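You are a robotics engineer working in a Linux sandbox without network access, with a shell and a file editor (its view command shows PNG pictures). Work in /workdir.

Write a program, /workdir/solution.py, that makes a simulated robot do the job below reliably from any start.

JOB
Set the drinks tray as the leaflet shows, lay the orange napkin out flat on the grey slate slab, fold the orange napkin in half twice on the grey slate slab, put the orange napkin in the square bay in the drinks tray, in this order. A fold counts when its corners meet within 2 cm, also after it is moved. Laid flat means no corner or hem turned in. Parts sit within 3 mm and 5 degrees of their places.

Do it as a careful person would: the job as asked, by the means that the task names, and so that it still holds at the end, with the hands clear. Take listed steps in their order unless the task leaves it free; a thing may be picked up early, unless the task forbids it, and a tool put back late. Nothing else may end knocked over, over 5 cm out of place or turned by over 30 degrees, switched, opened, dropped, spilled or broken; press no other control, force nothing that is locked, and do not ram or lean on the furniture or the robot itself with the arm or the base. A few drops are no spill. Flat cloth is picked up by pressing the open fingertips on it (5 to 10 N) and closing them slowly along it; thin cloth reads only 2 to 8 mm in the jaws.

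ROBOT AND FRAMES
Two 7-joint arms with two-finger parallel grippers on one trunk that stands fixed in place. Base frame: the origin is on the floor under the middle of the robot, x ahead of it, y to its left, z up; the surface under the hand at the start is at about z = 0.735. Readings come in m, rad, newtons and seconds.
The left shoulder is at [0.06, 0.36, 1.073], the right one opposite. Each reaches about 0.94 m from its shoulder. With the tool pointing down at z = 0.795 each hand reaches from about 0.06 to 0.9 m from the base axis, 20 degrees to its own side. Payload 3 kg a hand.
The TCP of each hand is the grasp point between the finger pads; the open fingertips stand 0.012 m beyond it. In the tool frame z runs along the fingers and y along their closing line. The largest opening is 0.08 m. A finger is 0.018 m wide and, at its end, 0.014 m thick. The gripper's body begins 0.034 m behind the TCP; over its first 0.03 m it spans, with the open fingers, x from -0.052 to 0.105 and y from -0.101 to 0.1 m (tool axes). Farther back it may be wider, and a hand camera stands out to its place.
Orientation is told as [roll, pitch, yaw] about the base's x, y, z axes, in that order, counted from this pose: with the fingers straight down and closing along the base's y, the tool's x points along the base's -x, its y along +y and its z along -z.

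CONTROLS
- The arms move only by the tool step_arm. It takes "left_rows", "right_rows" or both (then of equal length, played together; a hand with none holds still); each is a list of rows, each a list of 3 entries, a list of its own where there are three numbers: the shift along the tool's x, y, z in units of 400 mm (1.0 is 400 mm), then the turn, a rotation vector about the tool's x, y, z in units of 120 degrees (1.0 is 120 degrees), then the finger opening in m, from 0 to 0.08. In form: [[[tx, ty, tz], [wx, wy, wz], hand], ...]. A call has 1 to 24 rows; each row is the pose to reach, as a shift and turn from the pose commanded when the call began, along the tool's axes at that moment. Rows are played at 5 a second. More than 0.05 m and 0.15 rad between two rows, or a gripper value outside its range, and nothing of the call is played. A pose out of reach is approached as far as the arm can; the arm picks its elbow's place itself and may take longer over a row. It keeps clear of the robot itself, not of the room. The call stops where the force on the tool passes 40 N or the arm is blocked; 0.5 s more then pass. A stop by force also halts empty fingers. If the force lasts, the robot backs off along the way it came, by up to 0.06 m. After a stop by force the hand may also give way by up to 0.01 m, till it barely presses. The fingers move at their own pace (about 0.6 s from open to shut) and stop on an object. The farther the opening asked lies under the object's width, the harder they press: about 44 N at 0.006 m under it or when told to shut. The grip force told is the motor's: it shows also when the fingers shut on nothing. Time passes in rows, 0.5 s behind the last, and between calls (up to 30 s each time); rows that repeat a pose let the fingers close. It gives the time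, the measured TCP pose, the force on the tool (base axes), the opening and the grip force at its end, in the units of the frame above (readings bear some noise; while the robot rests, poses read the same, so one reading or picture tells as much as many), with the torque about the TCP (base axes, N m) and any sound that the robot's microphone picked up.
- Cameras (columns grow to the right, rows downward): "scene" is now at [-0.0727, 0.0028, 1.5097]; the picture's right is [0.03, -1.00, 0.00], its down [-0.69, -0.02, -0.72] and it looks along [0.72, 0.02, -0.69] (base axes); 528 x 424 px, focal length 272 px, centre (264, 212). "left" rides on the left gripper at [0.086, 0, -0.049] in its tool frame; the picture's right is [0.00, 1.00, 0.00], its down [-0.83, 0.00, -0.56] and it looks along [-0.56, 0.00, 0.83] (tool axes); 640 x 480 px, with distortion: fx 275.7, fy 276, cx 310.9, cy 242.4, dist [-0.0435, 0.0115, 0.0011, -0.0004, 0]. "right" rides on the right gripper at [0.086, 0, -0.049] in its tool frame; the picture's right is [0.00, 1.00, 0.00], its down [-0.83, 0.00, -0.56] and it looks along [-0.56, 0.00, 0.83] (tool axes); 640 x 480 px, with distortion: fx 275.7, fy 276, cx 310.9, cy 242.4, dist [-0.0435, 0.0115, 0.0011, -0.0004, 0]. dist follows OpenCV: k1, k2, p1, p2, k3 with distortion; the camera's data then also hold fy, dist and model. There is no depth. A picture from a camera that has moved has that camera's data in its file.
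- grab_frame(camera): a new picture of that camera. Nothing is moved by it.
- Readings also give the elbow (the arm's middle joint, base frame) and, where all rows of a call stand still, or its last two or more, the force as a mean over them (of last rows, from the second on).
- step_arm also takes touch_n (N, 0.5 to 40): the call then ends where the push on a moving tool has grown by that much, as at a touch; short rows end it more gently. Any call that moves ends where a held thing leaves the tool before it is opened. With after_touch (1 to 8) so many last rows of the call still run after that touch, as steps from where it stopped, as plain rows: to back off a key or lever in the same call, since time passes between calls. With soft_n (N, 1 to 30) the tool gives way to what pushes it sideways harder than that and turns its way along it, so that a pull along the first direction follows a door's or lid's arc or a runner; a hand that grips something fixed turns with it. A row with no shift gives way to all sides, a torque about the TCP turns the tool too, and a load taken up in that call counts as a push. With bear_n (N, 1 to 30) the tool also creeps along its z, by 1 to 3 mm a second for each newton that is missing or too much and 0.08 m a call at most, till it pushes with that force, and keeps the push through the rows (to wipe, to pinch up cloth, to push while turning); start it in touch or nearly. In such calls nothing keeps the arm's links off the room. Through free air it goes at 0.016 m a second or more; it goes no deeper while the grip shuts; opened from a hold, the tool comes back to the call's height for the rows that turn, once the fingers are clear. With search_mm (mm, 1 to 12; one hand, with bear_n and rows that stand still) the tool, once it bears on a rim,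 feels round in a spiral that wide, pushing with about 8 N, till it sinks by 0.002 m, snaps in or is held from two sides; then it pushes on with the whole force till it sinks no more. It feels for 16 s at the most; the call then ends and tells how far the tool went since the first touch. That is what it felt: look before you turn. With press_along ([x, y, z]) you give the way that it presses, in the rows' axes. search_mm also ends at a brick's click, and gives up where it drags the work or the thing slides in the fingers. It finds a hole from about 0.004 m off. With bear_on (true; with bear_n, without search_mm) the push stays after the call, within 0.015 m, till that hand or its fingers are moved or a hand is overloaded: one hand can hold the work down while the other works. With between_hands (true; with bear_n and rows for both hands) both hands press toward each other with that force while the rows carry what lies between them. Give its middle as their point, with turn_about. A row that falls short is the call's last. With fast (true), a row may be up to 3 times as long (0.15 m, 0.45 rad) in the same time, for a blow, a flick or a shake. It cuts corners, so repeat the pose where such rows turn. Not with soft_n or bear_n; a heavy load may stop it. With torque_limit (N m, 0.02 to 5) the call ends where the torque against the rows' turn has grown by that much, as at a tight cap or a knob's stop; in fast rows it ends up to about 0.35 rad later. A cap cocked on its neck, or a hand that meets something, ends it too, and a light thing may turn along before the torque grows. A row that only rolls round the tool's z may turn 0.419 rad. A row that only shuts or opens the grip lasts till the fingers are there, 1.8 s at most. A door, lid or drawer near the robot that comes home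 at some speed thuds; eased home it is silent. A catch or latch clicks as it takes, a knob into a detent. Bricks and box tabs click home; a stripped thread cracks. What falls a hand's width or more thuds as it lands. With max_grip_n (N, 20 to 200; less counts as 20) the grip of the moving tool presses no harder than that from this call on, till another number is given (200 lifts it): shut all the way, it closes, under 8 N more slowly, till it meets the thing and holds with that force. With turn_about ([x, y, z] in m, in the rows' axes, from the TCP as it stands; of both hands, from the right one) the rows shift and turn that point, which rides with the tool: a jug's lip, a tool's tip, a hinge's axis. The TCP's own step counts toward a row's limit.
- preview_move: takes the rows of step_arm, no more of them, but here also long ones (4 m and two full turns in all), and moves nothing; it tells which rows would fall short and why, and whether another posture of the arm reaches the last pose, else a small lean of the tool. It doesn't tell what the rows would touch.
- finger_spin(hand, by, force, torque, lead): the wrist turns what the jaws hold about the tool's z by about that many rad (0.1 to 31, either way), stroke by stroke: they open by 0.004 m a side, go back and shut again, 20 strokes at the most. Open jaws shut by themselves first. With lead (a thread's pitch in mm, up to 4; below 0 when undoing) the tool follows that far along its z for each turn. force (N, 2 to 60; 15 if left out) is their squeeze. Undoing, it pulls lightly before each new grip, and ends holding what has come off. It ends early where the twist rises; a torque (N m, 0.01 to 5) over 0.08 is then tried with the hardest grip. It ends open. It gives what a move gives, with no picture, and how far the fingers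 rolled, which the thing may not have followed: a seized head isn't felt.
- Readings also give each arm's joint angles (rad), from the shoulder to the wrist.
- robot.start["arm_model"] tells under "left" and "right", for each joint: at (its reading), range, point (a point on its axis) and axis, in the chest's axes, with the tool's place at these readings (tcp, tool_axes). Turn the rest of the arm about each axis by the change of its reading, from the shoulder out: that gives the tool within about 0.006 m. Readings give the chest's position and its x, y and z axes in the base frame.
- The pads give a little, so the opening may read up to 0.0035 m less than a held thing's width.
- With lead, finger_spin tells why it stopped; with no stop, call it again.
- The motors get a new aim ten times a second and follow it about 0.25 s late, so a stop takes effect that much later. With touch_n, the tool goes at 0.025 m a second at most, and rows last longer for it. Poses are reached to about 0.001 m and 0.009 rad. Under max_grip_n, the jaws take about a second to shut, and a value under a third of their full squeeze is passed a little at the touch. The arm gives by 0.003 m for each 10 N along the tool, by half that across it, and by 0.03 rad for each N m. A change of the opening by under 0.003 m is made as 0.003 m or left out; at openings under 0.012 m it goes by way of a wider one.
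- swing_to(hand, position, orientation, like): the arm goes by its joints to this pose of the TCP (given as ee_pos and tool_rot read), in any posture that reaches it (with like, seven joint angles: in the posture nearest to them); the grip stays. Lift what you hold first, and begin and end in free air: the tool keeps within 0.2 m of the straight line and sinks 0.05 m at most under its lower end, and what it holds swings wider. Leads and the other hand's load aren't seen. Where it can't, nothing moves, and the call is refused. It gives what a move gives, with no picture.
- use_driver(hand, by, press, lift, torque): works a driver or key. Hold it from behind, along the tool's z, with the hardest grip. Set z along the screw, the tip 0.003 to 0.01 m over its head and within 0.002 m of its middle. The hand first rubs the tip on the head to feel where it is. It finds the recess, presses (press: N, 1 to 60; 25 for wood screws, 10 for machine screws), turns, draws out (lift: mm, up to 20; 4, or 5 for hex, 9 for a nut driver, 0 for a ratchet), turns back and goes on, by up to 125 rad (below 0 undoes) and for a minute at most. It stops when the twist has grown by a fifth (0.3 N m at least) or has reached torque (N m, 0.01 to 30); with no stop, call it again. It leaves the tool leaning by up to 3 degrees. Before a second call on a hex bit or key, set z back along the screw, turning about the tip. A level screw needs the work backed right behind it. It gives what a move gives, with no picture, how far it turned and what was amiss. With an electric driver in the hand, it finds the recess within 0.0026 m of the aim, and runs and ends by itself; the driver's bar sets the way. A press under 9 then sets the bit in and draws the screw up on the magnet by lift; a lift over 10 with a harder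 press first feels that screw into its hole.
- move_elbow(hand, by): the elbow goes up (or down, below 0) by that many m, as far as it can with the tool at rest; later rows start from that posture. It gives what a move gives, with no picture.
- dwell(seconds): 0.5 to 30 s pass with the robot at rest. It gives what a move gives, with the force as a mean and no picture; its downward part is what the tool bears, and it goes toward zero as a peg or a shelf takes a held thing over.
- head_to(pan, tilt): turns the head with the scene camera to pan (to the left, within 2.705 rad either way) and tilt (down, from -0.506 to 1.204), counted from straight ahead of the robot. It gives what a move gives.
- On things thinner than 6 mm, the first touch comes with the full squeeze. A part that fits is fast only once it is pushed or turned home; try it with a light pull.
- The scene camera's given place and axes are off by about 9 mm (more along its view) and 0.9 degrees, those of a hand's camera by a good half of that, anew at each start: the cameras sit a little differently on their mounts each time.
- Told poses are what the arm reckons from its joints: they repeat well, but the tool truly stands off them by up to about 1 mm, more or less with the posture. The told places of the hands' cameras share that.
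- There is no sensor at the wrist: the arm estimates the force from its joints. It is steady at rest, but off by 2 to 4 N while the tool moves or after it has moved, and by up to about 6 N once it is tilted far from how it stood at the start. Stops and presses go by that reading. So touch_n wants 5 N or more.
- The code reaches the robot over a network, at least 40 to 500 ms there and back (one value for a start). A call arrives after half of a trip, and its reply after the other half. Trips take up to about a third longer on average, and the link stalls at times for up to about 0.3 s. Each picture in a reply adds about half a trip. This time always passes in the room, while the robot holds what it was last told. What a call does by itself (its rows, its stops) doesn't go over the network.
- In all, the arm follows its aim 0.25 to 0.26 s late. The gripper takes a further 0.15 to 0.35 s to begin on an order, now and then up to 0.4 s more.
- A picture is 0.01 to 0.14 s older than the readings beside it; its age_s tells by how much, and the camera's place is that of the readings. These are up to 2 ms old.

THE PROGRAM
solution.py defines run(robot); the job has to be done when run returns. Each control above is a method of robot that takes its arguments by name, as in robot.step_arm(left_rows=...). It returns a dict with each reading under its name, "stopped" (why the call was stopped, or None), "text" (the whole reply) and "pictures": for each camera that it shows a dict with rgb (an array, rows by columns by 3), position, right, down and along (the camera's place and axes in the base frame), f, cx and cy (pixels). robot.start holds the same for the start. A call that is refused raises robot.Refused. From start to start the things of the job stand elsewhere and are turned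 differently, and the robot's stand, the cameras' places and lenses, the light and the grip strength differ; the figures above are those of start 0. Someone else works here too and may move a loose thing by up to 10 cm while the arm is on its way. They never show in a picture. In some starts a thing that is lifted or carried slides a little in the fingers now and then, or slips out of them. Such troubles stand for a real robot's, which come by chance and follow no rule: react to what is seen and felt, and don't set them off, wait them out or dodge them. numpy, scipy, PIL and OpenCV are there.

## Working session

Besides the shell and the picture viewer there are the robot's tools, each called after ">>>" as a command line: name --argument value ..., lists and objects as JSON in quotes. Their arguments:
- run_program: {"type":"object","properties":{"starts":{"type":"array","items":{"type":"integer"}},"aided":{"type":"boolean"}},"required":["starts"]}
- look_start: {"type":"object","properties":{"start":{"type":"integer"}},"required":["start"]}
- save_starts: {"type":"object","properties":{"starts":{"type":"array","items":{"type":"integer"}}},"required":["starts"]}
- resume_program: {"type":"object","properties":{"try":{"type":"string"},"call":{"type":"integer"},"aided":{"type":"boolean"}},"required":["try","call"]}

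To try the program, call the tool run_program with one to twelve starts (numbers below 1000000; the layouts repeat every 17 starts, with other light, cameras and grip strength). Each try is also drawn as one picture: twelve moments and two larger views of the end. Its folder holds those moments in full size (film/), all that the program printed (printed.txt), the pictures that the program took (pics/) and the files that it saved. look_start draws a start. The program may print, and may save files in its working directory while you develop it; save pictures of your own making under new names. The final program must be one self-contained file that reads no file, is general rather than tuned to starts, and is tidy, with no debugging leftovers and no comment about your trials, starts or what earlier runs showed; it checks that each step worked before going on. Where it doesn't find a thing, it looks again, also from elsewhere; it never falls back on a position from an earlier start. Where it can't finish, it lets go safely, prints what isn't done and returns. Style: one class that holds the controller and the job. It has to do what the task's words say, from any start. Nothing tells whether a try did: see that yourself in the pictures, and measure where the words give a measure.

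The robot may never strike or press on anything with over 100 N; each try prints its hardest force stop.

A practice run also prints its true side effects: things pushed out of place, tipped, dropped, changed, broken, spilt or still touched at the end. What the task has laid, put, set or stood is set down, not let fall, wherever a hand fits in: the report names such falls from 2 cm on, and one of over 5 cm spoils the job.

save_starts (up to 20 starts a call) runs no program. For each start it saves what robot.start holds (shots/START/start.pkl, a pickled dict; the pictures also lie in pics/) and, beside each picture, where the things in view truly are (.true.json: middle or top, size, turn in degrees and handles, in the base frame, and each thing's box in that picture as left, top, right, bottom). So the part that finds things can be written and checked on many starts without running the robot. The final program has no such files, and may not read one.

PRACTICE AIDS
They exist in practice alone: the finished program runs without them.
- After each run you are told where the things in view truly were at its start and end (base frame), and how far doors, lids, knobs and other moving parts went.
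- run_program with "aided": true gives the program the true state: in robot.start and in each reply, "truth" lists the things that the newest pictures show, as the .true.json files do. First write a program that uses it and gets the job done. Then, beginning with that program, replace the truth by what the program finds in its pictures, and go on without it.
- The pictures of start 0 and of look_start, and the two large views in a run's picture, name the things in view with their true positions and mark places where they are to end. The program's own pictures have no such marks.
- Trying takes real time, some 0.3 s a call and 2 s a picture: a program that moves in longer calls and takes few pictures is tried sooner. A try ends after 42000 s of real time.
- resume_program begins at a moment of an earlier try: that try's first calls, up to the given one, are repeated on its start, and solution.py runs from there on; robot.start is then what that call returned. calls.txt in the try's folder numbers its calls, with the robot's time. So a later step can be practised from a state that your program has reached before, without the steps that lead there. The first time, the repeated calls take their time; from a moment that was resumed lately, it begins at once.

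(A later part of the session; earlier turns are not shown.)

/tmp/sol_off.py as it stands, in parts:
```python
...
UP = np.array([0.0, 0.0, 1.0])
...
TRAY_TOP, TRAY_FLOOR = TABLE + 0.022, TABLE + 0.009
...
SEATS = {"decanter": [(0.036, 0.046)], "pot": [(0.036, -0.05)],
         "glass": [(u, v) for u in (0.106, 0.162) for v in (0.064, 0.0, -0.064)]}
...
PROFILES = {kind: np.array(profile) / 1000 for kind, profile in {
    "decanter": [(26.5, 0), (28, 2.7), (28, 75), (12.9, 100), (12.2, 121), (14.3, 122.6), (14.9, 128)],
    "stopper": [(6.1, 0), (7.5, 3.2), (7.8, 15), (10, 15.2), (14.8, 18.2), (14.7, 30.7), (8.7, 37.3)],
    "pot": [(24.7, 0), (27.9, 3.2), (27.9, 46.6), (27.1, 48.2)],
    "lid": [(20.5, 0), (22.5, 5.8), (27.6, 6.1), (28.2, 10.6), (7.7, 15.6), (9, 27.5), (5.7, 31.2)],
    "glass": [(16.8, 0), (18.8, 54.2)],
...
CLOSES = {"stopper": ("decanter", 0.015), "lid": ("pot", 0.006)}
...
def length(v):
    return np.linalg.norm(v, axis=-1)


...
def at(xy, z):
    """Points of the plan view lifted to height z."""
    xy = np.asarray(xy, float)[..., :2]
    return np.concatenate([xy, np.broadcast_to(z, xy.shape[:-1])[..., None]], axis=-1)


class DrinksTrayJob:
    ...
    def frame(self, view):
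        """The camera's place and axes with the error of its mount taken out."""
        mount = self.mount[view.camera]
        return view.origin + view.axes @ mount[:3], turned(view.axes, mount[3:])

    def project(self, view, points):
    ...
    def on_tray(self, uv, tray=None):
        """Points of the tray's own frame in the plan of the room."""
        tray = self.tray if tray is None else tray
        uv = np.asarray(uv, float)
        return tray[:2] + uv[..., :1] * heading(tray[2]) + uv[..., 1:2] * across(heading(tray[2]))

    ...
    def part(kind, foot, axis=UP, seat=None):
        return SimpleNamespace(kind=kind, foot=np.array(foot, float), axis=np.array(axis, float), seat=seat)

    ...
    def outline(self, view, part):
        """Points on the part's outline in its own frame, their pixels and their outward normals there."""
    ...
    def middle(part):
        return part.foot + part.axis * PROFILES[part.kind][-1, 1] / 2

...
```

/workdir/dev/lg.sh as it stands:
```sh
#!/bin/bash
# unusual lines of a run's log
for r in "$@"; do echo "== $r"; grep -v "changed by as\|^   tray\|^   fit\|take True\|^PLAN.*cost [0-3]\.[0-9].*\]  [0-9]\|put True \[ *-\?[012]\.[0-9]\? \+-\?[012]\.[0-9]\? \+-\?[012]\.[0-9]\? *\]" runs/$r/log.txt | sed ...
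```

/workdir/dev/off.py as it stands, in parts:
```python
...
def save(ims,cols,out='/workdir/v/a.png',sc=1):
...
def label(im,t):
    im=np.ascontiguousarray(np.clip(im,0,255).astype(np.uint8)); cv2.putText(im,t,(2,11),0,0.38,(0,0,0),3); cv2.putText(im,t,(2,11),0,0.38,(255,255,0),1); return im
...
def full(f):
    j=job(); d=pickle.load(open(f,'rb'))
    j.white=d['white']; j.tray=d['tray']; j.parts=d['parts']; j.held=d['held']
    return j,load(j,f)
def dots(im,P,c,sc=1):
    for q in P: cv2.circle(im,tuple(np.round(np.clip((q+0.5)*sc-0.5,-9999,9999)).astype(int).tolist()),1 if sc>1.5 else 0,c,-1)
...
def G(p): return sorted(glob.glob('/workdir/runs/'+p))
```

>>> run_program --starts '[17,36,20,22,23,42,29,15]' --aided true

```text
start 17: the program ran to its end; ended at 1482 s after 564 calls; force stops 0; side effects: none; picture: runs/020_start17/film.png
truly, at the start (base frame, m): walnut drinks tray middle [0.782, -0.018, 0.746], turned 80.0 degrees; walnut wine decanter middle [0.858, -0.311, 0.799], turned -165.0 degrees; amber glass stopper middle [0.745, -0.262, 0.753], turned -100.0 degrees; green liqueur glass middle [0.532, -0.031, 0.762], turned 97.0 degrees; green liqueur glass middle [0.566, 0.134, 0.762], turned 172.0 degrees; green liqueur glass middle [0.595, -0.088, 0.762], turned -99.0 degrees; green liqueur glass middle [0.598, -0.011, 0.762], turned 92.0 degrees; green liqueur glass middle [0.544, -0.296, 0.762], turned -6.0 degrees; green liqueur glass middle [0.606, -0.21, 0.762], turned -73.0 degrees; yellow olive pot middle [0.63, -0.286, 0.759], turned 2.0 degrees; yellow pot lid middle [0.574, -0.374, 0.75], turned -114.0 degrees; orange napkin middle [0.7, 0.343, 0.751], its own corners [[0.73, 0.403, 0.736], [0.717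, 0.276, 0.736], [0.732, 0.311, 0.766], [0.619, 0.429, 0.736]], 31% lying open; grey slate slab top [0.72, 0.313, 0.735], turned 0.0 degrees; square bay in the drinks tray top [0.765, -0.111, 0.743], turned 80.0 degrees; wooden stopper ring middle [0.738, -0.342, 0.743], turned -90.0 degrees
truly, at the end (base frame, m): walnut drinks tray middle [0.782, -0.018, 0.746], turned 80.0 degrees; walnut wine decanter middle [0.743, 0.025, 0.807], turned 165.0 degrees; amber glass stopper middle [0.743, 0.025, 0.875], turned -32.0 degrees; green liqueur glass middle [0.862, 0.076, 0.77], turned 83.0 degrees; green liqueur glass middle [0.871, 0.132, 0.77], turned -179.0 degrees; green liqueur glass middle [0.8, 0.088, 0.77], turned -114.0 degrees; green liqueur glass middle [0.809, 0.143, 0.77], turned 144.0 degrees; green liqueur glass middle [0.745, 0.152, 0.77], turned -14.0 degrees; green liqueur glass middle [0.736, 0.098, 0.77], turned -14.0 degrees; yellow olive pot middle [0.837, 0.009, 0.767], turned -74.0 degrees; yellow pot lid middle [0.838, 0.009, 0.799], turned -76.0 degrees; orange napkin middle [0.578, 0.349, 0.727], its own corners [[0.694, 0.488, 0.747], [0.49, 0.47, 0.668], [0.509, 0.215, 0.672], [0.683, 0.246, 0.736]], 74% lying open; grey slate slab top [0.72, 0.313, 0.735], turned 0.0 degrees; square bay in the drinks tray top [0.765, -0.111, 0.743], turned 80.0 degrees; green roof middle [0.645, 0.597, 0.759], turned -90.0 degrees; small round cheese middle [0.58, 0.742, 0.756], turned 120.0 degrees

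start 36: the program ran to its end; ended at 2133 s after 753 calls; force stops 0; side effects: none; picture: runs/020_start36/film.png
truly, at the start (base frame, m): walnut drinks tray middle [0.768, -0.121, 0.746], turned 89.0 degrees; walnut wine decanter middle [0.834, -0.383, 0.799], turned -37.0 degrees; amber glass stopper middle [0.655, -0.351, 0.753], turned 99.0 degrees; green liqueur glass middle [0.524, -0.009, 0.762], turned -158.0 degrees; green liqueur glass middle [0.607, -0.051, 0.762], turned -98.0 degrees; green liqueur glass middle [0.612, -0.175, 0.762], turned 101.0 degrees; green liqueur glass middle [0.569, 0.068, 0.762], turned -89.0 degrees; green liqueur glass middle [0.612, -0.257, 0.762], turned -163.0 degrees; green liqueur glass middle [0.525, -0.321, 0.762], turned -138.0 degrees; yellow olive pot middle [0.654, -0.425, 0.759], turned -81.0 degrees; yellow pot lid middle [0.567, -0.409, 0.75], turned -79.0 degrees; orange napkin middle [0.711, 0.222, 0.752], its own corners [[0.747, 0.256, 0.736], [0.753, 0.17, 0.764], [0.749, 0.187, 0.766], [0.68, 0.33, 0.736]], 30% lying open; grey slate slab top [0.72, 0.263, 0.735], turned 0.0 degrees; square bay in the drinks tray top [0.766, -0.216, 0.743], turned 89.0 degrees; wooden stopper ring middle [0.738, -0.392, 0.743], turned -90.0 degrees; brass acorn cap middle [0.785, 0.465, 0.747], turned -90.0 degrees
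truly, at the end (base frame, m): walnut drinks tray middle [0.768, -0.121, 0.746], turned 89.0 degrees; walnut wine decanter middle [0.722, -0.085, 0.807], turned -13.0 degrees; amber glass stopper middle [0.722, -0.085, 0.874], turned 77.0 degrees; green liqueur glass middle [0.834, 0.04, 0.77], turned -153.0 degrees; green liqueur glass middle [0.771, 0.041, 0.77], turned -90.0 degrees; green liqueur glass middle [0.707, -0.015, 0.77], turned 94.0 degrees; green liqueur glass middle [0.833, -0.016, 0.77], turned -89.0 degrees; green liqueur glass middle [0.706, 0.042, 0.77], turned 115.0 degrees; green liqueur glass middle [0.769, -0.015, 0.77], turned -118.0 degrees; yellow olive pot middle [0.818, -0.086, 0.767], turned -59.0 degrees; yellow pot lid middle [0.818, -0.086, 0.799], turned -57.0 degrees; orange napkin middle [0.759, -0.21, 0.75], its own corners [[0.817, -0.278, 0.744], [0.839, -0.241, 0.744], [0.839, -0.242, 0.748], [0.827, -0.252, 0.748]], 25% lying open; grey slate slab top [0.72, 0.263, 0.735], turned 0.0 degrees; square bay in the drinks tray top [0.765, -0.216, 0.743], turned 89.0 degrees; wooden stopper ring middle [0.738, -0.392, 0.743], turned -90.0 degrees; leaflet middle [1.035, -0.1, 0.868], turned -87.0 degrees

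start 20: the program ran to its end; ended at 1921 s after 708 calls; force stops 0; side effects: none; picture: runs/020_start20/film.png
truly, at the start (base frame, m): walnut drinks tray middle [0.796, -0.043, 0.746], turned -87.0 degrees; walnut wine decanter middle [0.932, -0.327, 0.799], turned 167.0 degrees; amber glass stopper middle [0.736, -0.292, 0.754], turned -81.0 degrees; green liqueur glass middle [0.637, 0.107, 0.762], turned -52.0 degrees; green liqueur glass middle [0.574, -0.005, 0.762], turned -92.0 degrees; green liqueur glass middle [0.61, -0.161, 0.762], turned 88.0 degrees; green liqueur glass middle [0.629, -0.069, 0.762], turned -168.0 degrees; green liqueur glass middle [0.54, -0.11, 0.762], turned 18.0 degrees; green liqueur glass middle [0.652, -0.307, 0.762], turned -118.0 degrees; yellow olive pot middle [0.819, -0.303, 0.759], turned 5.0 degrees; yellow pot lid middle [0.563, -0.26, 0.75], turned -92.0 degrees; orange napkin middle [0.712, 0.366, 0.751], its own corners [[0.708, 0.426, 0.736], [0.778, 0.365, 0.736], [0.714, 0.301, 0.736], [0.622, 0.434, 0.736]], 33% lying open; grey slate slab top [0.72, 0.313, 0.735], turned 0.0 degrees; square bay in the drinks tray top [0.791, 0.052, 0.743], turned -87.0 degrees; wooden stopper ring middle [0.736, -0.292, 0.743], turned -81.0 degrees; brass acorn cap middle [0.785, 0.515, 0.747], turned -90.0 degrees
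truly, at the end (base frame, m): walnut drinks tray middle [0.796, -0.043, 0.746], turned -87.0 degrees; walnut wine decanter middle [0.845, -0.076, 0.807], turned 160.0 degrees; amber glass stopper middle [0.845, -0.076, 0.875], turned -51.0 degrees; green liqueur glass middle [0.741, -0.209, 0.77], turned -29.0 degrees; green liqueur glass middle [0.802, -0.15, 0.77], turned 59.0 degrees; green liqueur glass middle [0.738, -0.153, 0.77], turned -158.0 degrees; green liqueur glass middle [0.806, -0.205, 0.77], turned 2.0 degrees; yellow olive pot middle [0.749, -0.083, 0.767], turned -1.0 degrees; yellow pot lid middle [0.749, -0.083, 0.799], turned -145.0 degrees; orange napkin middle [0.793, 0.045, 0.749], its own corners [[0.857, 0.0, 0.752], [0.841, -0.003, 0.759], [0.864, -0.018, 0.749], [0.875, -0.004, 0.744]], 27% lying open; grey slate slab top [0.72, 0.313, 0.735], turned 0.0 degrees; square bay in the drinks tray top [0.791, 0.052, 0.743], turned -87.0 degrees; leaflet middle [1.045, -0.012, 0.868], turned -95.0 degrees; wooden stopper ring middle [0.735, -0.294, 0.743], turned -81.0 degrees

start 22: the program ran to its end; ended at 2315 s after 819 calls; force stops 0; side effects: none; picture: runs/020_start22/film.png
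truly, at the start (base frame, m): walnut drinks tray middle [0.797, 0.003, 0.746], turned 90.0 degrees; walnut wine decanter middle [0.843, -0.369, 0.799], turned 52.0 degrees; amber glass stopper middle [0.926, -0.279, 0.753], turned -37.0 degrees; green liqueur glass middle [0.557, 0.003, 0.762], turned -32.0 degrees; green liqueur glass middle [0.633, 0.037, 0.762], turned 76.0 degrees; green liqueur glass middle [0.766, -0.281, 0.762], turned 75.0 degrees; green liqueur glass middle [0.621, -0.059, 0.762], turned 174.0 degrees; green liqueur glass middle [0.601, -0.139, 0.762], turned -96.0 degrees; green liqueur glass middle [0.623, -0.248, 0.762], turned -113.0 degrees; yellow olive pot middle [0.664, -0.352, 0.759], turned -106.0 degrees; yellow pot lid middle [0.571, -0.369, 0.75], turned -63.0 degrees; orange napkin middle [0.715, 0.344, 0.754], its own corners [[0.753, 0.38, 0.736], [0.753, 0.28, 0.75], [0.736, 0.302, 0.783], [0.684, 0.44, 0.738]], 25% lying open; square bay in the drinks tray top [0.798, -0.092, 0.743], turned 90.0 degrees; green roof middle [0.645, 0.597, 0.759], turned -90.0 degrees; brass acorn cap middle [0.785, 0.515, 0.747], turned -90.0 degrees; brass acorn cap middle [0.785, 0.565, 0.747], turned -90.0 degrees
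truly, at the end (base frame, m): walnut drinks tray middle [0.797, 0.003, 0.746], turned 90.0 degrees; walnut wine decanter middle [0.75, 0.039, 0.807], turned 47.0 degrees; amber glass stopper middle [0.75, 0.039, 0.875], turned -36.0 degrees; green liqueur glass middle [0.859, 0.167, 0.77], turned -54.0 degrees; green liqueur glass middle [0.796, 0.165, 0.77], turned 63.0 degrees; green liqueur glass middle [0.731, 0.164, 0.77], turned 76.0 degrees; green liqueur glass middle [0.796, 0.11, 0.77], turned 136.0 degrees; green liqueur glass middle [0.859, 0.11, 0.77], turned -119.0 degrees; green liqueur glass middle [0.732, 0.11, 0.77], turned -106.0 degrees; yellow olive pot middle [0.846, 0.04, 0.767], turned -77.0 degrees; yellow pot lid middle [0.846, 0.04, 0.799], turned -41.0 degrees; orange napkin middle [0.786, 0.396, 0.741], its own corners [[0.888, 0.545, 0.736], [0.734, 0.358, 0.74], [0.745, 0.231, 0.759], [0.706, 0.438, 0.746]], 44% lying open; grey slate slab top [0.72, 0.313, 0.735], turned 0.0 degrees; square bay in the drinks tray top [0.797, -0.092, 0.743], turned 90.0 degrees; brass acorn cap middle [0.84, 0.517, 0.747], turned -90.0 degrees; brass acorn cap middle [0.84, 0.565, 0.747], turned -90.0 degrees

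start 23: the program ran to its end; ended at 3682 s after 1165 calls; force stops 0; side effects: none; picture: runs/020_start23/film.png
truly, at the start (base frame, m): walnut drinks tray middle [0.784, 0.026, 0.746], turned 84.0 degrees; walnut wine decanter middle [0.866, -0.254, 0.799], turned -49.0 degrees; amber glass stopper middle [0.676, -0.226, 0.754], turned -113.0 degrees; green liqueur glass middle [0.597, 0.161, 0.762], turned -55.0 degrees; green liqueur glass middle [0.536, 0.058, 0.762], turned -69.0 degrees; green liqueur glass middle [0.607, 0.055, 0.762], turned 174.0 degrees; green liqueur glass middle [0.568, -0.043, 0.762], turned 148.0 degrees; green liqueur glass middle [0.613, -0.131, 0.762], turned -89.0 degrees; green liqueur glass middle [0.587, -0.191, 0.762], turned -71.0 degrees; yellow olive pot middle [0.658, -0.309, 0.759], turned -86.0 degrees; yellow pot lid middle [0.573, -0.287, 0.75], turned -155.0 degrees; orange napkin middle [0.657, 0.37, 0.75], its own corners [[0.692, 0.431, 0.736], [0.697, 0.324, 0.75], [0.679, 0.343, 0.788], [0.585, 0.461, 0.736]], 33% lying open; square bay in the drinks tray top [0.774, -0.069, 0.743], turned 84.0 degrees; wooden stopper ring middle [0.676, -0.226, 0.743], turned -113.0 degrees; green roof middle [0.645, 0.647, 0.759], turned -90.0 degrees; brass acorn cap middle [0.785, 0.565, 0.747], turned -90.0 degrees
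truly, at the end (base frame, m): walnut drinks tray middle [0.782, 0.025, 0.746], turned 83.0 degrees; walnut wine decanter middle [0.796, 0.108, 0.784], turned -51.0 degrees; amber glass stopper middle [0.849, 0.15, 0.784], turned -51.0 degrees; green liqueur glass middle [0.597, 0.161, 0.762], turned -55.0 degrees; green liqueur glass middle [0.536, 0.058, 0.762], turned -69.0 degrees; green liqueur glass middle [0.607, 0.055, 0.762], turned 174.0 degrees; green liqueur glass middle [0.568, -0.043, 0.762], turned 148.0 degrees; green liqueur glass middle [0.613, -0.131, 0.762], turned -89.0 degrees; green liqueur glass middle [0.587, -0.192, 0.762], turned -66.0 degrees; yellow olive pot middle [0.836, 0.055, 0.767], turned -98.0 degrees; yellow pot lid middle [0.835, 0.055, 0.799], turned -167.0 degrees; orange napkin middle [0.755, 0.452, 0.743], its own corners [[0.712, 0.34, 0.737], [0.654, 0.369, 0.739], [0.813, 0.462, 0.751], [0.852, 0.476, 0.752]], 45% lying open; grey slate slab top [0.72, 0.363, 0.735], turned 0.0 degrees; square bay in the drinks tray top [0.771, -0.07, 0.743], turned 83.0 degrees; brass acorn cap middle [0.84, 0.565, 0.747], turned -90.0 degrees; brass acorn cap middle [0.785, 0.565, 0.747], turned -90.0 degrees

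start 42: the program ran to its end; ended at 3444 s after 1230 calls; force stops 0; side effects: none; picture: runs/020_start42/film.png
truly, at the start (base frame, m): walnut drinks tray middle [0.793, 0.004, 0.746], turned -88.0 degrees; walnut wine decanter middle [0.907, -0.344, 0.799], turned 169.0 degrees; amber glass stopper middle [0.617, -0.217, 0.753], turned -92.0 degrees; green liqueur glass middle [0.596, 0.097, 0.762], turned -56.0 degrees; green liqueur glass middle [0.628, -0.077, 0.762], turned 160.0 degrees; green liqueur glass middle [0.526, 0.054, 0.762], turned 71.0 degrees; green liqueur glass middle [0.555, -0.261, 0.762], turned -85.0 degrees; green liqueur glass middle [0.55, -0.09, 0.762], turned 7.0 degrees; green liqueur glass middle [0.602, 0.004, 0.762], turned -50.0 degrees; yellow olive pot middle [0.771, -0.268, 0.759], turned -87.0 degrees; yellow pot lid middle [0.692, -0.273, 0.75], turned 161.0 degrees; orange napkin middle [0.647, 0.312, 0.752], its own corners [[0.67, 0.363, 0.736], [0.694, 0.277, 0.736], [0.654, 0.297, 0.772], [0.587, 0.408, 0.736]], 33% lying open; grey slate slab top [0.72, 0.313, 0.735], turned 0.0 degrees; square bay in the drinks tray top [0.789, 0.099, 0.743], turned -88.0 degrees; wooden stopper ring middle [0.738, -0.342, 0.743], turned -90.0 degrees; green roof middle [0.645, 0.597, 0.759], turned -90.0 degrees
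truly, at the end (base frame, m): walnut drinks tray middle [0.793, 0.004, 0.746], turned -88.0 degrees; walnut wine decanter middle [0.841, -0.03, 0.807], turned -175.0 degrees; amber glass stopper middle [0.841, -0.03, 0.874], turned 5.0 degrees; green liqueur glass middle [0.799, -0.158, 0.77], turned -71.0 degrees; green liqueur glass middle [0.796, -0.102, 0.77], turned 152.0 degrees; green liqueur glass middle [0.732, -0.105, 0.77], turned 12.0 degrees; green liqueur glass middle [0.861, -0.099, 0.77], turned -86.0 degrees; green liqueur glass middle [0.863, -0.155, 0.77], turned 7.0 degrees; green liqueur glass middle [0.735, -0.161, 0.77], turned -105.0 degrees; yellow olive pot middle [0.745, -0.034, 0.767], turned -96.0 degrees; yellow pot lid middle [0.744, -0.034, 0.799], turned 161.0 degrees; orange napkin middle [0.715, 0.359, 0.745], its own corners [[0.559, 0.364, 0.736], [0.719, 0.218, 0.747], [0.839, 0.366, 0.752], [0.772, 0.497, 0.75]], 58% lying open; grey slate slab top [0.72, 0.313, 0.735], turned 0.0 degrees; square bay in the drinks tray top [0.789, 0.099, 0.743], turned -88.0 degrees; brass acorn cap middle [0.785, 0.515, 0.747], turned -90.0 degrees; brass acorn cap middle [0.84, 0.516, 0.747], turned -90.0 degrees

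start 29: the program ran to its end; ended at 2608 s after 901 calls; force stops 0; side effects: orange napkin on the floor; picture: runs/020_start29/film.png
truly, at the start (base frame, m): walnut drinks tray middle [0.757, -0.132, 0.746], turned -91.0 degrees; walnut wine decanter middle [0.906, -0.432, 0.799], turned -146.0 degrees; amber glass stopper middle [0.808, -0.366, 0.754], turned -91.0 degrees; green liqueur glass middle [0.605, -0.034, 0.762], turned -47.0 degrees; green liqueur glass middle [0.536, -0.023, 0.762], turned 109.0 degrees; green liqueur glass middle [0.569, -0.122, 0.762], turned -4.0 degrees; green liqueur glass middle [0.565, -0.214, 0.762], turned 117.0 degrees; green liqueur glass middle [0.606, -0.292, 0.762], turned -87.0 degrees; green liqueur glass middle [0.655, -0.38, 0.762], turned -109.0 degrees; yellow olive pot middle [0.652, -0.459, 0.759], turned -99.0 degrees; yellow pot lid middle [0.569, -0.412, 0.75], turned -89.0 degrees; orange napkin middle [0.728, 0.174, 0.75], its own corners [[0.736, 0.236, 0.736], [0.811, 0.16, 0.736], [0.711, 0.05, 0.759], [0.628, 0.253, 0.736]], 42% lying open; grey slate slab top [0.72, 0.213, 0.735], turned 0.0 degrees; square bay in the drinks tray top [0.759, -0.037, 0.743], turned -91.0 degrees; brass acorn cap middle [0.785, 0.415, 0.747], turned -90.0 degrees
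truly, at the end (base frame, m): walnut drinks tray middle [0.768, -0.151, 0.746], turned -92.0 degrees; walnut wine decanter middle [0.813, -0.189, 0.807], turned -154.0 degrees; amber glass stopper middle [0.813, -0.19, 0.875], turned -84.0 degrees; green liqueur glass middle [0.605, -0.034, 0.762], turned -47.0 degrees; green liqueur glass middle [0.536, -0.023, 0.762], turned 109.0 degrees; green liqueur glass middle [0.581, -0.14, 0.752], turned 31.0 degrees; green liqueur glass middle [0.825, -0.316, 0.77], turned 116.0 degrees; green liqueur glass middle [0.763, -0.257, 0.77], turned -52.0 degrees; green liqueur glass middle [0.827, -0.26, 0.77], turned -117.0 degrees; yellow olive pot middle [0.716, -0.186, 0.767], turned -5.0 degrees; yellow pot lid middle [0.717, -0.185, 0.799], turned -132.0 degrees; orange napkin middle [0.566, 0.228, 0.009], its own corners [[0.6, 0.198, 0.003], [0.623, 0.101, 0.019], [0.564, 0.294, 0.018], [0.581, 0.378, 0.005]], 34% lying open; grey slate slab top [0.72, 0.213, 0.735], turned 0.0 degrees; square bay in the drinks tray top [0.772, -0.056, 0.743], turned -92.0 degrees; brass acorn cap middle [0.785, 0.415, 0.747], turned -90.0 degrees; brass acorn cap middle [0.84, 0.415, 0.747], turned -90.0 degrees

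start 15: the program ran to its end; ended at 2619 s after 844 calls; force stops 0; side effects: none; picture: runs/020_start15/film.png
truly, at the start (base frame, m): walnut drinks tray middle [0.781, -0.096, 0.746], turned -87.0 degrees; walnut wine decanter middle [0.86, -0.349, 0.799], turned -13.0 degrees; amber glass stopper middle [0.753, -0.334, 0.754], turned -82.0 degrees; green liqueur glass middle [0.55, 0.077, 0.762], turned 142.0 degrees; green liqueur glass middle [0.624, -0.284, 0.762], turned 11.0 degrees; green liqueur glass middle [0.561, -0.024, 0.762], turned -105.0 degrees; green liqueur glass middle [0.577, -0.103, 0.762], turned 87.0 degrees; green liqueur glass middle [0.558, -0.167, 0.762], turned -171.0 degrees; green liqueur glass middle [0.555, -0.288, 0.762], turned -122.0 degrees; yellow olive pot middle [0.666, -0.362, 0.759], turned -89.0 degrees; yellow pot lid middle [0.569, -0.383, 0.75], turned 128.0 degrees; orange napkin middle [0.693, 0.332, 0.75], its own corners [[0.708, 0.388, 0.736], [0.747, 0.304, 0.738], [0.74, 0.32, 0.769], [0.608, 0.416, 0.736]], 32% lying open; grey slate slab top [0.72, 0.313, 0.735], turned 0.0 degrees; square bay in the drinks tray top [0.776, -0.001, 0.743], turned -87.0 degrees; wooden stopper ring middle [0.753, -0.334, 0.743], turned -82.0 degrees
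truly, at the end (base frame, m): walnut drinks tray middle [0.781, -0.096, 0.746], turned -87.0 degrees; walnut wine decanter middle [0.829, -0.131, 0.807], turned -13.0 degrees; amber glass stopper middle [0.829, -0.131, 0.874], turned -14.0 degrees; green liqueur glass middle [0.55, 0.077, 0.762], turned 142.0 degrees; green liqueur glass middle [0.612, -0.286, 0.762], turned 13.0 degrees; green liqueur glass middle [0.561, -0.024, 0.762], turned -105.0 degrees; green liqueur glass middle [0.577, -0.103, 0.762], turned 87.0 degrees; green liqueur glass middle [0.558, -0.167, 0.762], turned -171.0 degrees; green liqueur glass middle [0.555, -0.288, 0.762], turned -122.0 degrees; yellow olive pot middle [0.732, -0.136, 0.767], turned 17.0 degrees; yellow pot lid middle [0.732, -0.135, 0.799], turned 120.0 degrees; orange napkin middle [0.692, 0.294, 0.745], its own corners [[0.571, 0.251, 0.744], [0.733, 0.389, 0.736], [0.747, 0.226, 0.736], [0.635, 0.179, 0.739]], 46% lying open; grey slate slab top [0.72, 0.313, 0.735], turned 0.0 degrees; square bay in the drinks tray top [0.776, -0.001, 0.743], turned -87.0 degrees; brass acorn cap middle [0.785, 0.515, 0.747], turned -90.0 degrees; brass acorn cap middle [0.84, 0.515, 0.747], turned -90.0 degrees
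```

```bash
cd /workdir; for s in 23 29 15; do W=170 dev/lg.sh 020_start$s | sed '/^INIT/,$d' | grep -v "^TUMBLED.*v 0.[012]" | head -26; done
```

```text
== 020_start23
SURVEY 80.8 [0.7839 0.0256 1.4579] pot(0.66,-0.31)0.77 lid(0.57,-0.29)0.68 gla(0.54,0.06)0.71 gla(0.61,0.05)0.70 gla(0.59,-0.19)0.68 gla(0.57,-0.04)0.68 gla(0.61,-0.13)0.
SLID 24 stopper [ 1.4036  0.     -1.2885] [-0.8 -0.7  0.1]
  !right [ 0.5  1.  -4.9] 159.5 161.4 [0.7423, 0.0686, 0.8873] [-0.009, 0.23, 2.735] [-1.1, -1.6, 7.1] 0.0288 26.8  []
SLID 25 stopper [-1.3353  0.      0.498 ] [-1.4 -0.5  0.6]
PLAN pot right cost 1.0 [ 0. 60. 60.] [ 0.6578 -0.3092  0.735 ] [ 0.72   -0.1143  0.744 ] RELAY [0. 0. 1.] 163.8
  !left [-2.5 -1.3 -0.5] 249.4 251.0 [0.8369, 0.054, 0.7943] [0.011, 0.215, 2.524] [-2.0, -5.0, 5.7] 0.0553 26.2  []
SLID 35 pot [-0.7832 -0.      4.1592] [-0.  -1.2  1.1]
PLAN lid right cost 1.0 [ 0. 45. 53.] [ 0.573  -0.2874  0.735 ] [ 0.72   -0.1148  0.744 ] RELAY [0. 0. 1.] 253.8
SLID 40 lid [-2.9587  0.      0.3484] [ 1.8  1.9 -0.8]
  !left [-270.8 -314.3   57.4] 363.4 362.3 [0.5855, -0.1926, 0.8835] [0.004, 0.307, -2.36] [0.0, -2.4, 1.0] 0.0198 0.1 row 4 (left hand): the held thing left the tool; th
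 put False [252.7  66.1   9.1] 378.1 373.2 [0.8588, 0.1212, 0.786] [-0.007, 0.302, -2.622] [-0.8, -1.5, -0.5] 0.0 20.8  []
SITS 60 decanter False [-55.9 -42.2  24. ]
SITS 60 stopper False [-108.9  -84.2   91.6]
SITS 60 pot False [-0.6 -0.5  1.1]
TUMBLED 63 pot [0.871  0.0736 0.76  ] [-0.2578 -0.9655  0.0375] q 0.39 v 0.50 [ 25.9   5.9 -22.2] tilt 88 0 16
TUMBLED 69 pot [0.847  0.1486 0.782 ] [ 0.4379 -0.5733  0.6925] q 0.51 v 0.30 [ 4.  90.4  5.5] tilt 46 0 9
TUMBLED 72 decanter [0.805  0.1126 0.762 ] [ 0.8033  0.5955 -0.0094] q 0.40 v 0.74 [ 39.7   9.6 -18.9] tilt 91 90 16
TUMBLED 75 decanter [0.586  0.2566 0.762 ] [-0.0768 -0.7226  0.687 ] q 0.23 v 0.65 [-226.1  147.3   -0.2] tilt 47 90 16
TUMBLED 78 decanter [0.67   0.2236 0.762 ] [ 0.031  -0.9256  0.3771] q 0.27 v 0.68 [-119.1  111.8  -35.2] tilt 68 90 33
TUMBLED 81 stopper [0.655  0.3076 0.771 ] [-0.9357  0.1442  0.322 ] q 0.39 v 0.35 [-183.7  161.8  -25.4] tilt 71 91 11
TUMBLED 87 stopper [0.715  0.3736 0.749 ] [ 0.7     0.5908 -0.4012] q 0.52 v 0.66 [-141.2  224.7  -30.9] tilt 114 91 9
SURVEY 651.3 [0.7815 0.0246 1.4521] lid(0.84,0.05)0.00 gla(0.61,0.05)0.71 gla(0.57,-0.04)0.70 gla(0.59,-0.19)0.69 gla(0.54,0.06)0.68 gla(0.61,-0.13)0.67 gla(0.60,0.16)0.6
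TUMBLED 110 decanter [0.805  0.1127 0.762 ] [0.222  0.6734 0.7052] q 0.39 v 0.80 [ 8.5  7.4 -8.8] tilt 45 90 13
TUMBLED 113 decanter [0.586  0.2567 0.762 ] [-0.0804 -0.7179  0.6915] q 0.22 v 0.66 [-226.3  147.5   -0.1] tilt 46 90 12
TUMBLED 116 decanter [ 0.478  -0.2263  0.784 ] [-0.5114  0.7775 -0.366 ] q 0.41 v 0.35 [-333.7 -331.9  -23.4] tilt 111 90 15
== 020_start29
  !left [-18.1  15.   27.3] 18.7 13.9 [0.6619, -0.125, 0.9773] [0.0, 0.15, 0.006] [0.6, 0.1, -0.4] 0.0801 0.0  ['left: row 8 (row 8: the arm is stretched; short by 0.017 
SURVEY 71.8 [ 0.7558 -0.1332 -1.5899] pot(0.65,-0.46)0.74 lid(0.57,-0.41)0.74 gla(0.57,-0.12)0.72 gla(0.54,-0.02)0.68 gla(0.56,-0.22)0.66 gla(0.61,-0.29)0.65 gla(0.60,-0.
SLID 24 stopper [ 1.1109 -0.      0.113 ] [-0.4  0.1 -0.6]
  !right [ 0.   0.2 -5.5] 144.0 151.6 [0.8018, -0.1687, 0.8868] [-0.007, 0.148, 1.59] [-1.4, 1.1, 7.9] 0.0281 40.7  []
  !right [ -53.8 -291.9   29.8] 163.8 170.4 [0.6509, -0.4602, 0.8529] [0.002, -0.045, 0.911] [-0.1, 1.9, -1.1] 0.033 0.2 row 4 (right hand): the held thing left the tool;
 put False [106.  305.8   5.1] 175.2 177.8 [0.7039, -0.1688, 0.7841] [0.007, -0.042, 0.656] [-0.9, -0.2, 0.1] 0.0 32.2  []
  !left [-18.7  15.2  23.1] 190.0 186.4 [0.6613, -0.1278, 0.9731] [-0.007, 0.15, 0.005] [0.8, 1.3, -0.2] 0.0801 0.0  ['left: row 8 (row 8: the arm is stretched; short by 
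TUMBLED 44 pot [ 0.598  -0.4772  0.782 ] [-0.9724 -0.2316  0.0268] q 0.84 v 0.93 [-1.2 -0.8  0.8] tilt 88 90 9
SURVEY 256.7 [ 0.7559 -0.1332 -1.5898] dec(0.80,-0.17)0.00 sto(0.80,-0.17)0.00 lid(0.57,-0.41)0.74 gla(0.57,-0.12)0.74 gla(0.54,-0.02)0.67 gla(0.61,-0.29)0.66 gla(0.56,-0
 take False 287.4 284.5 [0.5758, -0.4793, 0.768] [0.098, -0.494, 0.171] [0.6, 0.1, 0.4] 0.072 0.1  []
  !left [-20.8  15.9  25.2] 300.4 293.0 [0.6592, -0.1273, 0.9752] [0.0, 0.152, -0.002] [0.8, 0.5, -1.0] 0.0801 0.2  ['left: row 8 (row 8: the arm is stretched; short by 0
TUMBLED 60 pot [ 0.598  -0.4772  0.782 ] [-0.9731 -0.2289  0.0274] q 0.85 v 0.92 [-1.1 -0.8  0.5] tilt 88 90 11
SURVEY 366.9 [ 0.7559 -0.1332 -1.5898] dec(0.80,-0.17)0.00 sto(0.80,-0.17)0.00 lid(0.57,-0.41)0.73 gla(0.57,-0.12)0.72 gla(0.56,-0.22)0.66 gla(0.61,-0.29)0.64 gla(0.54,-0
  !right [ 0.6  0.9 -9.8] 416.1 423.3 [0.7041, -0.1629, 0.7913] [0.1, 1.061, 2.04] [-0.6, 2.8, 0.0] 0.0551 40.8 row 3 (right hand): it sank and bears again, or is held fr
SITS 66 pot False [-0.3 -0.2  1.1]
SITS 68 pot True [ 0.  -0.4  1.1]
SITS 73 lid False [-0.9 -1.5  2.8]
SITS 75 lid True [-1.1 -1.2  2.8]
SITS 80 glass False [-0.8 -0.4  1.1]
SITS 82 glass True [-0.5 -0.6  1.1]
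  !right [-76.6  71.2  59.2] 592.5 629.8 [0.6758, -0.2234, 0.8836] [0.009, 0.045, 2.059] [-0.6, 0.8, 0.2] 0.0 31.4 row 10 (right hand): the held thing left the tool; the 
 put False [ -1.6 -56.2   1.1] 592.5 629.8 [0.6758, -0.2234, 0.8836] [0.009, 0.045, 2.059] [-0.6, 0.8, 0.2] 0.0 31.4 row 10 (right hand): the held thing left the tool; th
  !left [-19.7  16.5  27. ] 605.7 637.9 [0.6603, -0.1267, 0.977] [-0.003, 0.147, 0.0] [-0.2, 0.3, -0.8] 0.0801 0.1  ['left: row 8 (row 8: the arm is stretched; short by 0
SITS 106 pot False [-0.1 -0.5  1.1]
SITS 106 lid False [-1.1 -1.5  2.8]
== 020_start15
SURVEY 80.1 [ 0.7806 -0.0955 -1.5205] pot(0.67,-0.36)0.79 lid(0.57,-0.38)0.83 gla(0.58,-0.10)0.82 gla(0.55,-0.29)0.81 gla(0.55,0.08)0.77 gla(0.56,-0.17)0.76 gla(0.62,-0.2
  !right [-12.7 -43.5   0.6] 165.8 158.2 [0.7197, -0.1775, 0.8229] [-0.007, -0.038, 0.911] [-2.0, -1.6, 0.9] 0.0 24.4 row 8 (right hand): the held thing left the tool; th
 put False [ 67.5 140.2  -0.9] 165.8 158.2 [0.7197, -0.1775, 0.8229] [-0.007, -0.038, 0.911] [-2.0, -1.6, 0.9] 0.0 24.4 row 8 (right hand): the held thing left the tool; 
TUMBLED 42 pot [ 0.67   -0.2776  0.76  ] [-0.68   -0.0223  0.7329] q 0.99 v 0.70 [0.4 0.6 0.1] tilt 43 42 10
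SURVEY 251.6 [ 0.7807 -0.0956 -1.5203] dec(0.83,-0.13)0.00 sto(0.83,-0.13)0.00 lid(0.57,-0.38)0.79 gla(0.55,0.08)0.82 gla(0.58,-0.10)0.82 gla(0.55,-0.29)0.76 gla(0.56,-0.
SITS 47 pot False [0.2 2.3 1.1]
SITS 49 pot True [0.5 1.8 1.1]
SITS 54 lid False [0.3 0.9 2.8]
SITS 56 lid False [0.4 1.  2.8]
SITS 67 pot False [0.5 2.  1.1]
TUMBLED 70 pot [ 0.73   -0.1335  0.771 ] [-0.9058  0.4233  0.016 ] q 0.50 v 0.89 [-2.3  4.   4.3] tilt 89 0 9
  !right [-3.9  0.1 -0.5] 447.0 412.8 [0.9716, -0.5171, 0.9113] [0.0, 0.904, 2.62] [-1.7, -1.5, 2.6] 0.0798 0.0  ['right: row 9 (row 9: the arm is stretched; short by 0.0
TUMBLED 79 lid [ 0.733  -0.1275  0.756 ] [ 0.7768 -0.4853  0.4013] q 0.50 v 0.85 [ -5.6   2.4 -27.6] tilt 66 0 13
TUMBLED 82 lid [ 0.724  -0.1605  0.778 ] [ 0.1126  0.8846 -0.4526] q 0.49 v 0.91 [  1.4  -3.9 -26.1] tilt 117 0 13
TUMBLED 85 lid [ 0.757  -0.1515  0.767 ] [-0.8128  0.3797  0.4417] q 0.46 v 0.88 [  5.1  -1.6 -32.7] tilt 64 0 8
SURVEY 553.3 [ 0.7807 -0.0955 -1.5204] dec(0.83,-0.13)0.00 sto(0.83,-0.13)0.00 gla(0.55,0.08)0.80 gla(0.58,-0.10)0.79 gla(0.56,-0.17)0.76 gla(0.55,-0.29)0.73 gla(0.56,-0.
TUMBLED 99 pot [ 0.73   -0.1334  0.771 ] [-0.9049  0.425   0.0238] q 0.49 v 0.89 [-2.4  4.   3.8] tilt 89 0 13
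TUMBLED 105 lid [ 0.733  -0.1274  0.756 ] [ 0.6971 -0.6024  0.3887] q 0.48 v 0.87 [ -4.6   4.1 -27.8] tilt 67 0 10
TUMBLED 108 lid [ 0.724  -0.1604  0.778 ] [ 0.117   0.8882 -0.4443] q 0.51 v 0.91 [  1.   -4.  -26.5] tilt 116 0 9
SURVEY 724.1 [ 0.7806 -0.0954 -1.5202] dec(0.83,-0.13)0.00 sto(0.83,-0.13)0.00 gla(0.55,0.08)0.80 gla(0.58,-0.10)0.78 gla(0.56,-0.02)0.72 gla(0.56,-0.17)0.72 gla(0.61,-0.
TUMBLED 122 pot [ 0.73   -0.1333  0.771 ] [0.8588 0.5121 0.0162] q 0.49 v 0.89 [2.4 4.9 2.7] tilt 89 0 10
TUMBLED 125 lid [ 0.733  -0.1273  0.756 ] [-0.4658 -0.8584  0.2149] q 0.51 v 0.82 [  7.8   6.3 -24.2] tilt 78 0 9
SURVEY 835.6 [ 0.7809 -0.0953 -1.5209] dec(0.83,-0.13)0.00 sto(0.83,-0.13)0.00 gla(0.55,0.08)0.81 gla(0.58,-0.10)0.79 gla(0.56,-0.17)0.72 gla(0.56,-0.02)0.71 gla(0.61,-0.
TUMBLED 139 pot [ 0.73   -0.1334  0.771 ] [-0.2705  0.1248  0.9546] q 0.47 v 0.90 [ 1.3  1.  10.1] tilt 17 0 5
TUMBLED 145 lid [ 0.733  -0.1274  0.756 ] [ 0.7003 -0.6     0.3868] q 0.49 v 0.87 [ -5.    3.5 -26.9] tilt 67 0 8
```

```bash
cd /workdir && cat > /tmp/e.py <<'E'
exec(open('/workdir/dev/off.py').read())
def crop(f,kind,sc=3,half=55,seat=None):
    j,v=full(f); base={'lid':'pot','stopper':'decanter'}.get(kind,kind)
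    ps=[j.part(base,at(j.on_tray(SEATS[base][0]),TRAY_FLOOR),seat=SEATS[base][0])]
    if kind in CLOSES: ps.append(j.part(kind,ps[0].foot+UP*(PROFILES[base][-1,1]-CLOSES[kind][1])))
    c=j.project(v,j.middle(ps[-1])); d=length(j.middle(ps[-1])-j.frame(v)[0]); sc=d*13
    im=cv2.resize(v.raw,None,fx=sc,fy=sc,interpolation=cv2.INTER_CUBIC)
    for p in ps[-1:]: dots(im,j.outline(v,p)[1],(255,0,255),sc)
    return label(cv2.getRectSubPix(im,(300,300),tuple((c*sc).tolist())),f[-22:-4])
ims=[crop(G(f'020_start{s}/{n:03d}*.pkl')[0],k) for s,n,k in [(15,47,'pot'),(15,48,'pot'),(15,54,'lid'),(15,55,'lid'),(15,56,'lid'),(29,66,'pot'),(29,73,'lid'),(29,74,'lid'),(29,97,'lid'),(29,101,'lid')]]
for s,n in ((23,51),(23,71),(23,72),(29,97),(29,102)):
    j,v=full(G(f'020_start{s}/{n:03d}*.pkl')[0]); ims.append(label(cv2.resize(v.raw[:420,110:530],(300,300),interpolation=cv2.INTER_AREA),f'{s}/{n}'))
save(ims,5)
E
python3 /tmp/e.py; grep -n -B6 -A4 "363.4" runs/020_start23/log.txt | cut -c1-330; grep -A12 "SITS 106 lid" runs/020_start29/log.txt | cut -c1-150; grep -A400 "SITS 106 lid" runs/020_start29/log.txt | grep "PLAN\|^ put\|^ take\|TRAY" | cut -c1-120 | head
```

```text
99-   fit 45 lid [-0.1 -0.3 -0.9] [0. 0. 0.] q 0.90 err [ 0.3 -1.6  1.9]
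100-PLAN glass left cost 1.7 [  18. -135. -150.] [ 0.5862 -0.192   0.735 ] [0.8575 0.1216 0.744 ]  335.0
101-   fit 46 glass [ 0.  -0.3  0. ] [0. 0. 0.] q 0.83 err [-0.8 -1.3  0.1]
102-   fit 47 glass [ 0.  -0.3  0. ] [0. 0. 0.] q 0.80 err [-0.8 -1.6  0.1]
103-   fit 48 glass [0.6 0.6 0. ] [0. 0. 0.] q 0.83 err [-0.1 -1.   0.1]
104- take True 361.3 360.6 [0.5857, -0.1922, 0.7841] [-0.002, 0.307, -2.359] [-1.0, -0.9, -0.5] 0.035 28.1  []
105:  !left [-270.8 -314.3   57.4] 363.4 362.3 [0.5855, -0.1926, 0.8835] [0.004, 0.307, -2.36] [0.0, -2.4, 1.0] 0.0198 0.1 stopped in row 4 (left hand): the held thing left the tool; the comman []
106-   fit 49 glass [-0.  0. -0.] [-0.  0.  0.] q 0.21 err [-0.3 -0.4 99.5]
107-   fit 49 glass [-3.6 -3.6  2.2] [ 2.8  2.8 -0.1] q 0.34 err [ -2.5  -2.7 101.6]
108-   fit 49 glass [10.8 10.7  1.6] [-5.9 -5.9 -0.6] q 0.30 err [  7.7   7.4 100.8]
109-   fit 49 glass [12.1 12.   4.1] [-4.6 -4.6 -0.4] q 0.31 err [  9.7   9.4 103.4]
SITS 106 lid False [-1.1 -1.5  2.8]
TUMBLED 109 pot [ 0.706  -0.1654  0.76  ] [0.0226 0.9997 0.0025] q 0.49 v 0.81 [  7.4  15.  -20.7] tilt 90 0 9
TUMBLED 112 pot [0.901  0.0566 0.771 ] [ 0.8186 -0.5743  0.0059] q 0.40 v 0.19 [205.9 210.1   0.5] tilt 90 0 21
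TUMBLED 115 pot [ 0.703  -0.2074  0.771 ] [-0.9451  0.3225  0.0533] q 0.34 v 0.45 [-12.6 -23.6 -13.3] tilt 87 0 16
TUMBLED 118 lid [ 0.703  -0.1624  0.756 ] [ 0.6768 -0.6069  0.4167] q 0.47 v 0.90 [ -5.1   2.7 -33.1] tilt 65 0 13
TUMBLED 121 lid [ 0.712  -0.1954  0.767 ] [-0.1419  0.9139  0.3803] q 0.40 v 0.84 [ -1.2  -6.9 -28.7] tilt 68 0 9
TUMBLED 124 lid [0.901  0.0476 0.778 ] [ 0.9976  0.0697 -0.0016] q 0.60 v 0.20 [206.2 217.7 -30.7] tilt 90 0 6
TUMBLED 127 glass [ 0.592  -0.1474  0.753 ] [-0.6883  0.7254  0.0052] q 0.74 v 0.95 [-0.8 -0.8  0.8] tilt 90 88 5
SURVEY 827.9 [ 0.7556 -0.1334 -1.5894] dec(0.80,-0.17)0.00 sto(0.80,-0.17)0.00 gla(0.82,-0.24)0.00 gla(0.82,-0.30)0.00 gla(0.75,-0.24)0.00 gla(0.54,-0
  !left [-20.1  16.3  27.8] 847.2 900.4 [0.6599, -0.1271, 0.9778] [0.004, 0.147, 0.002] [0.0, 1.1, -0.3] 0.0801 0.1  ['left hand out of reach, approac
   tray 132 [  21.     2.9 -159. ] [0.4  0.41 0.52 0.48 0.35]
   tray 132 [  -9.     1.2 -158.1] [0.68 0.73 0.78 0.79 0.66]
   tray 132 [-0.  -0.   0.3] [0.76 0.81 0.8  0.86 0.72]
PLAN pot left cost 7.4 [  65.  -90. -165.] [ 0.7106 -0.1769  0.7479] [0.55   0.1267 0.735 ] RELAY [0. 0. 1.] 1629.8
 take False 1658.8 1766.8 [0.7117, -0.1299, 0.8055] [-0.028, -0.433, -1.588] [-0.3, 0.2, -0.4] 0.072 0.0  []
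PLAN pot left cost 7.8 [  65.  -90. -165.] [ 0.7109 -0.1774  0.7471] [0.55   0.1267 0.735 ] RELAY [0. 0. 1.] 1825.7
 take False 1855.5 1952.5 [0.7118, -0.1314, 0.8046] [-0.026, -0.429, -1.587] [-1.1, 0.1, -0.6] 0.072 0.1  []
TRAY the tray lacks its pot, lid, glass, glass, glass
```

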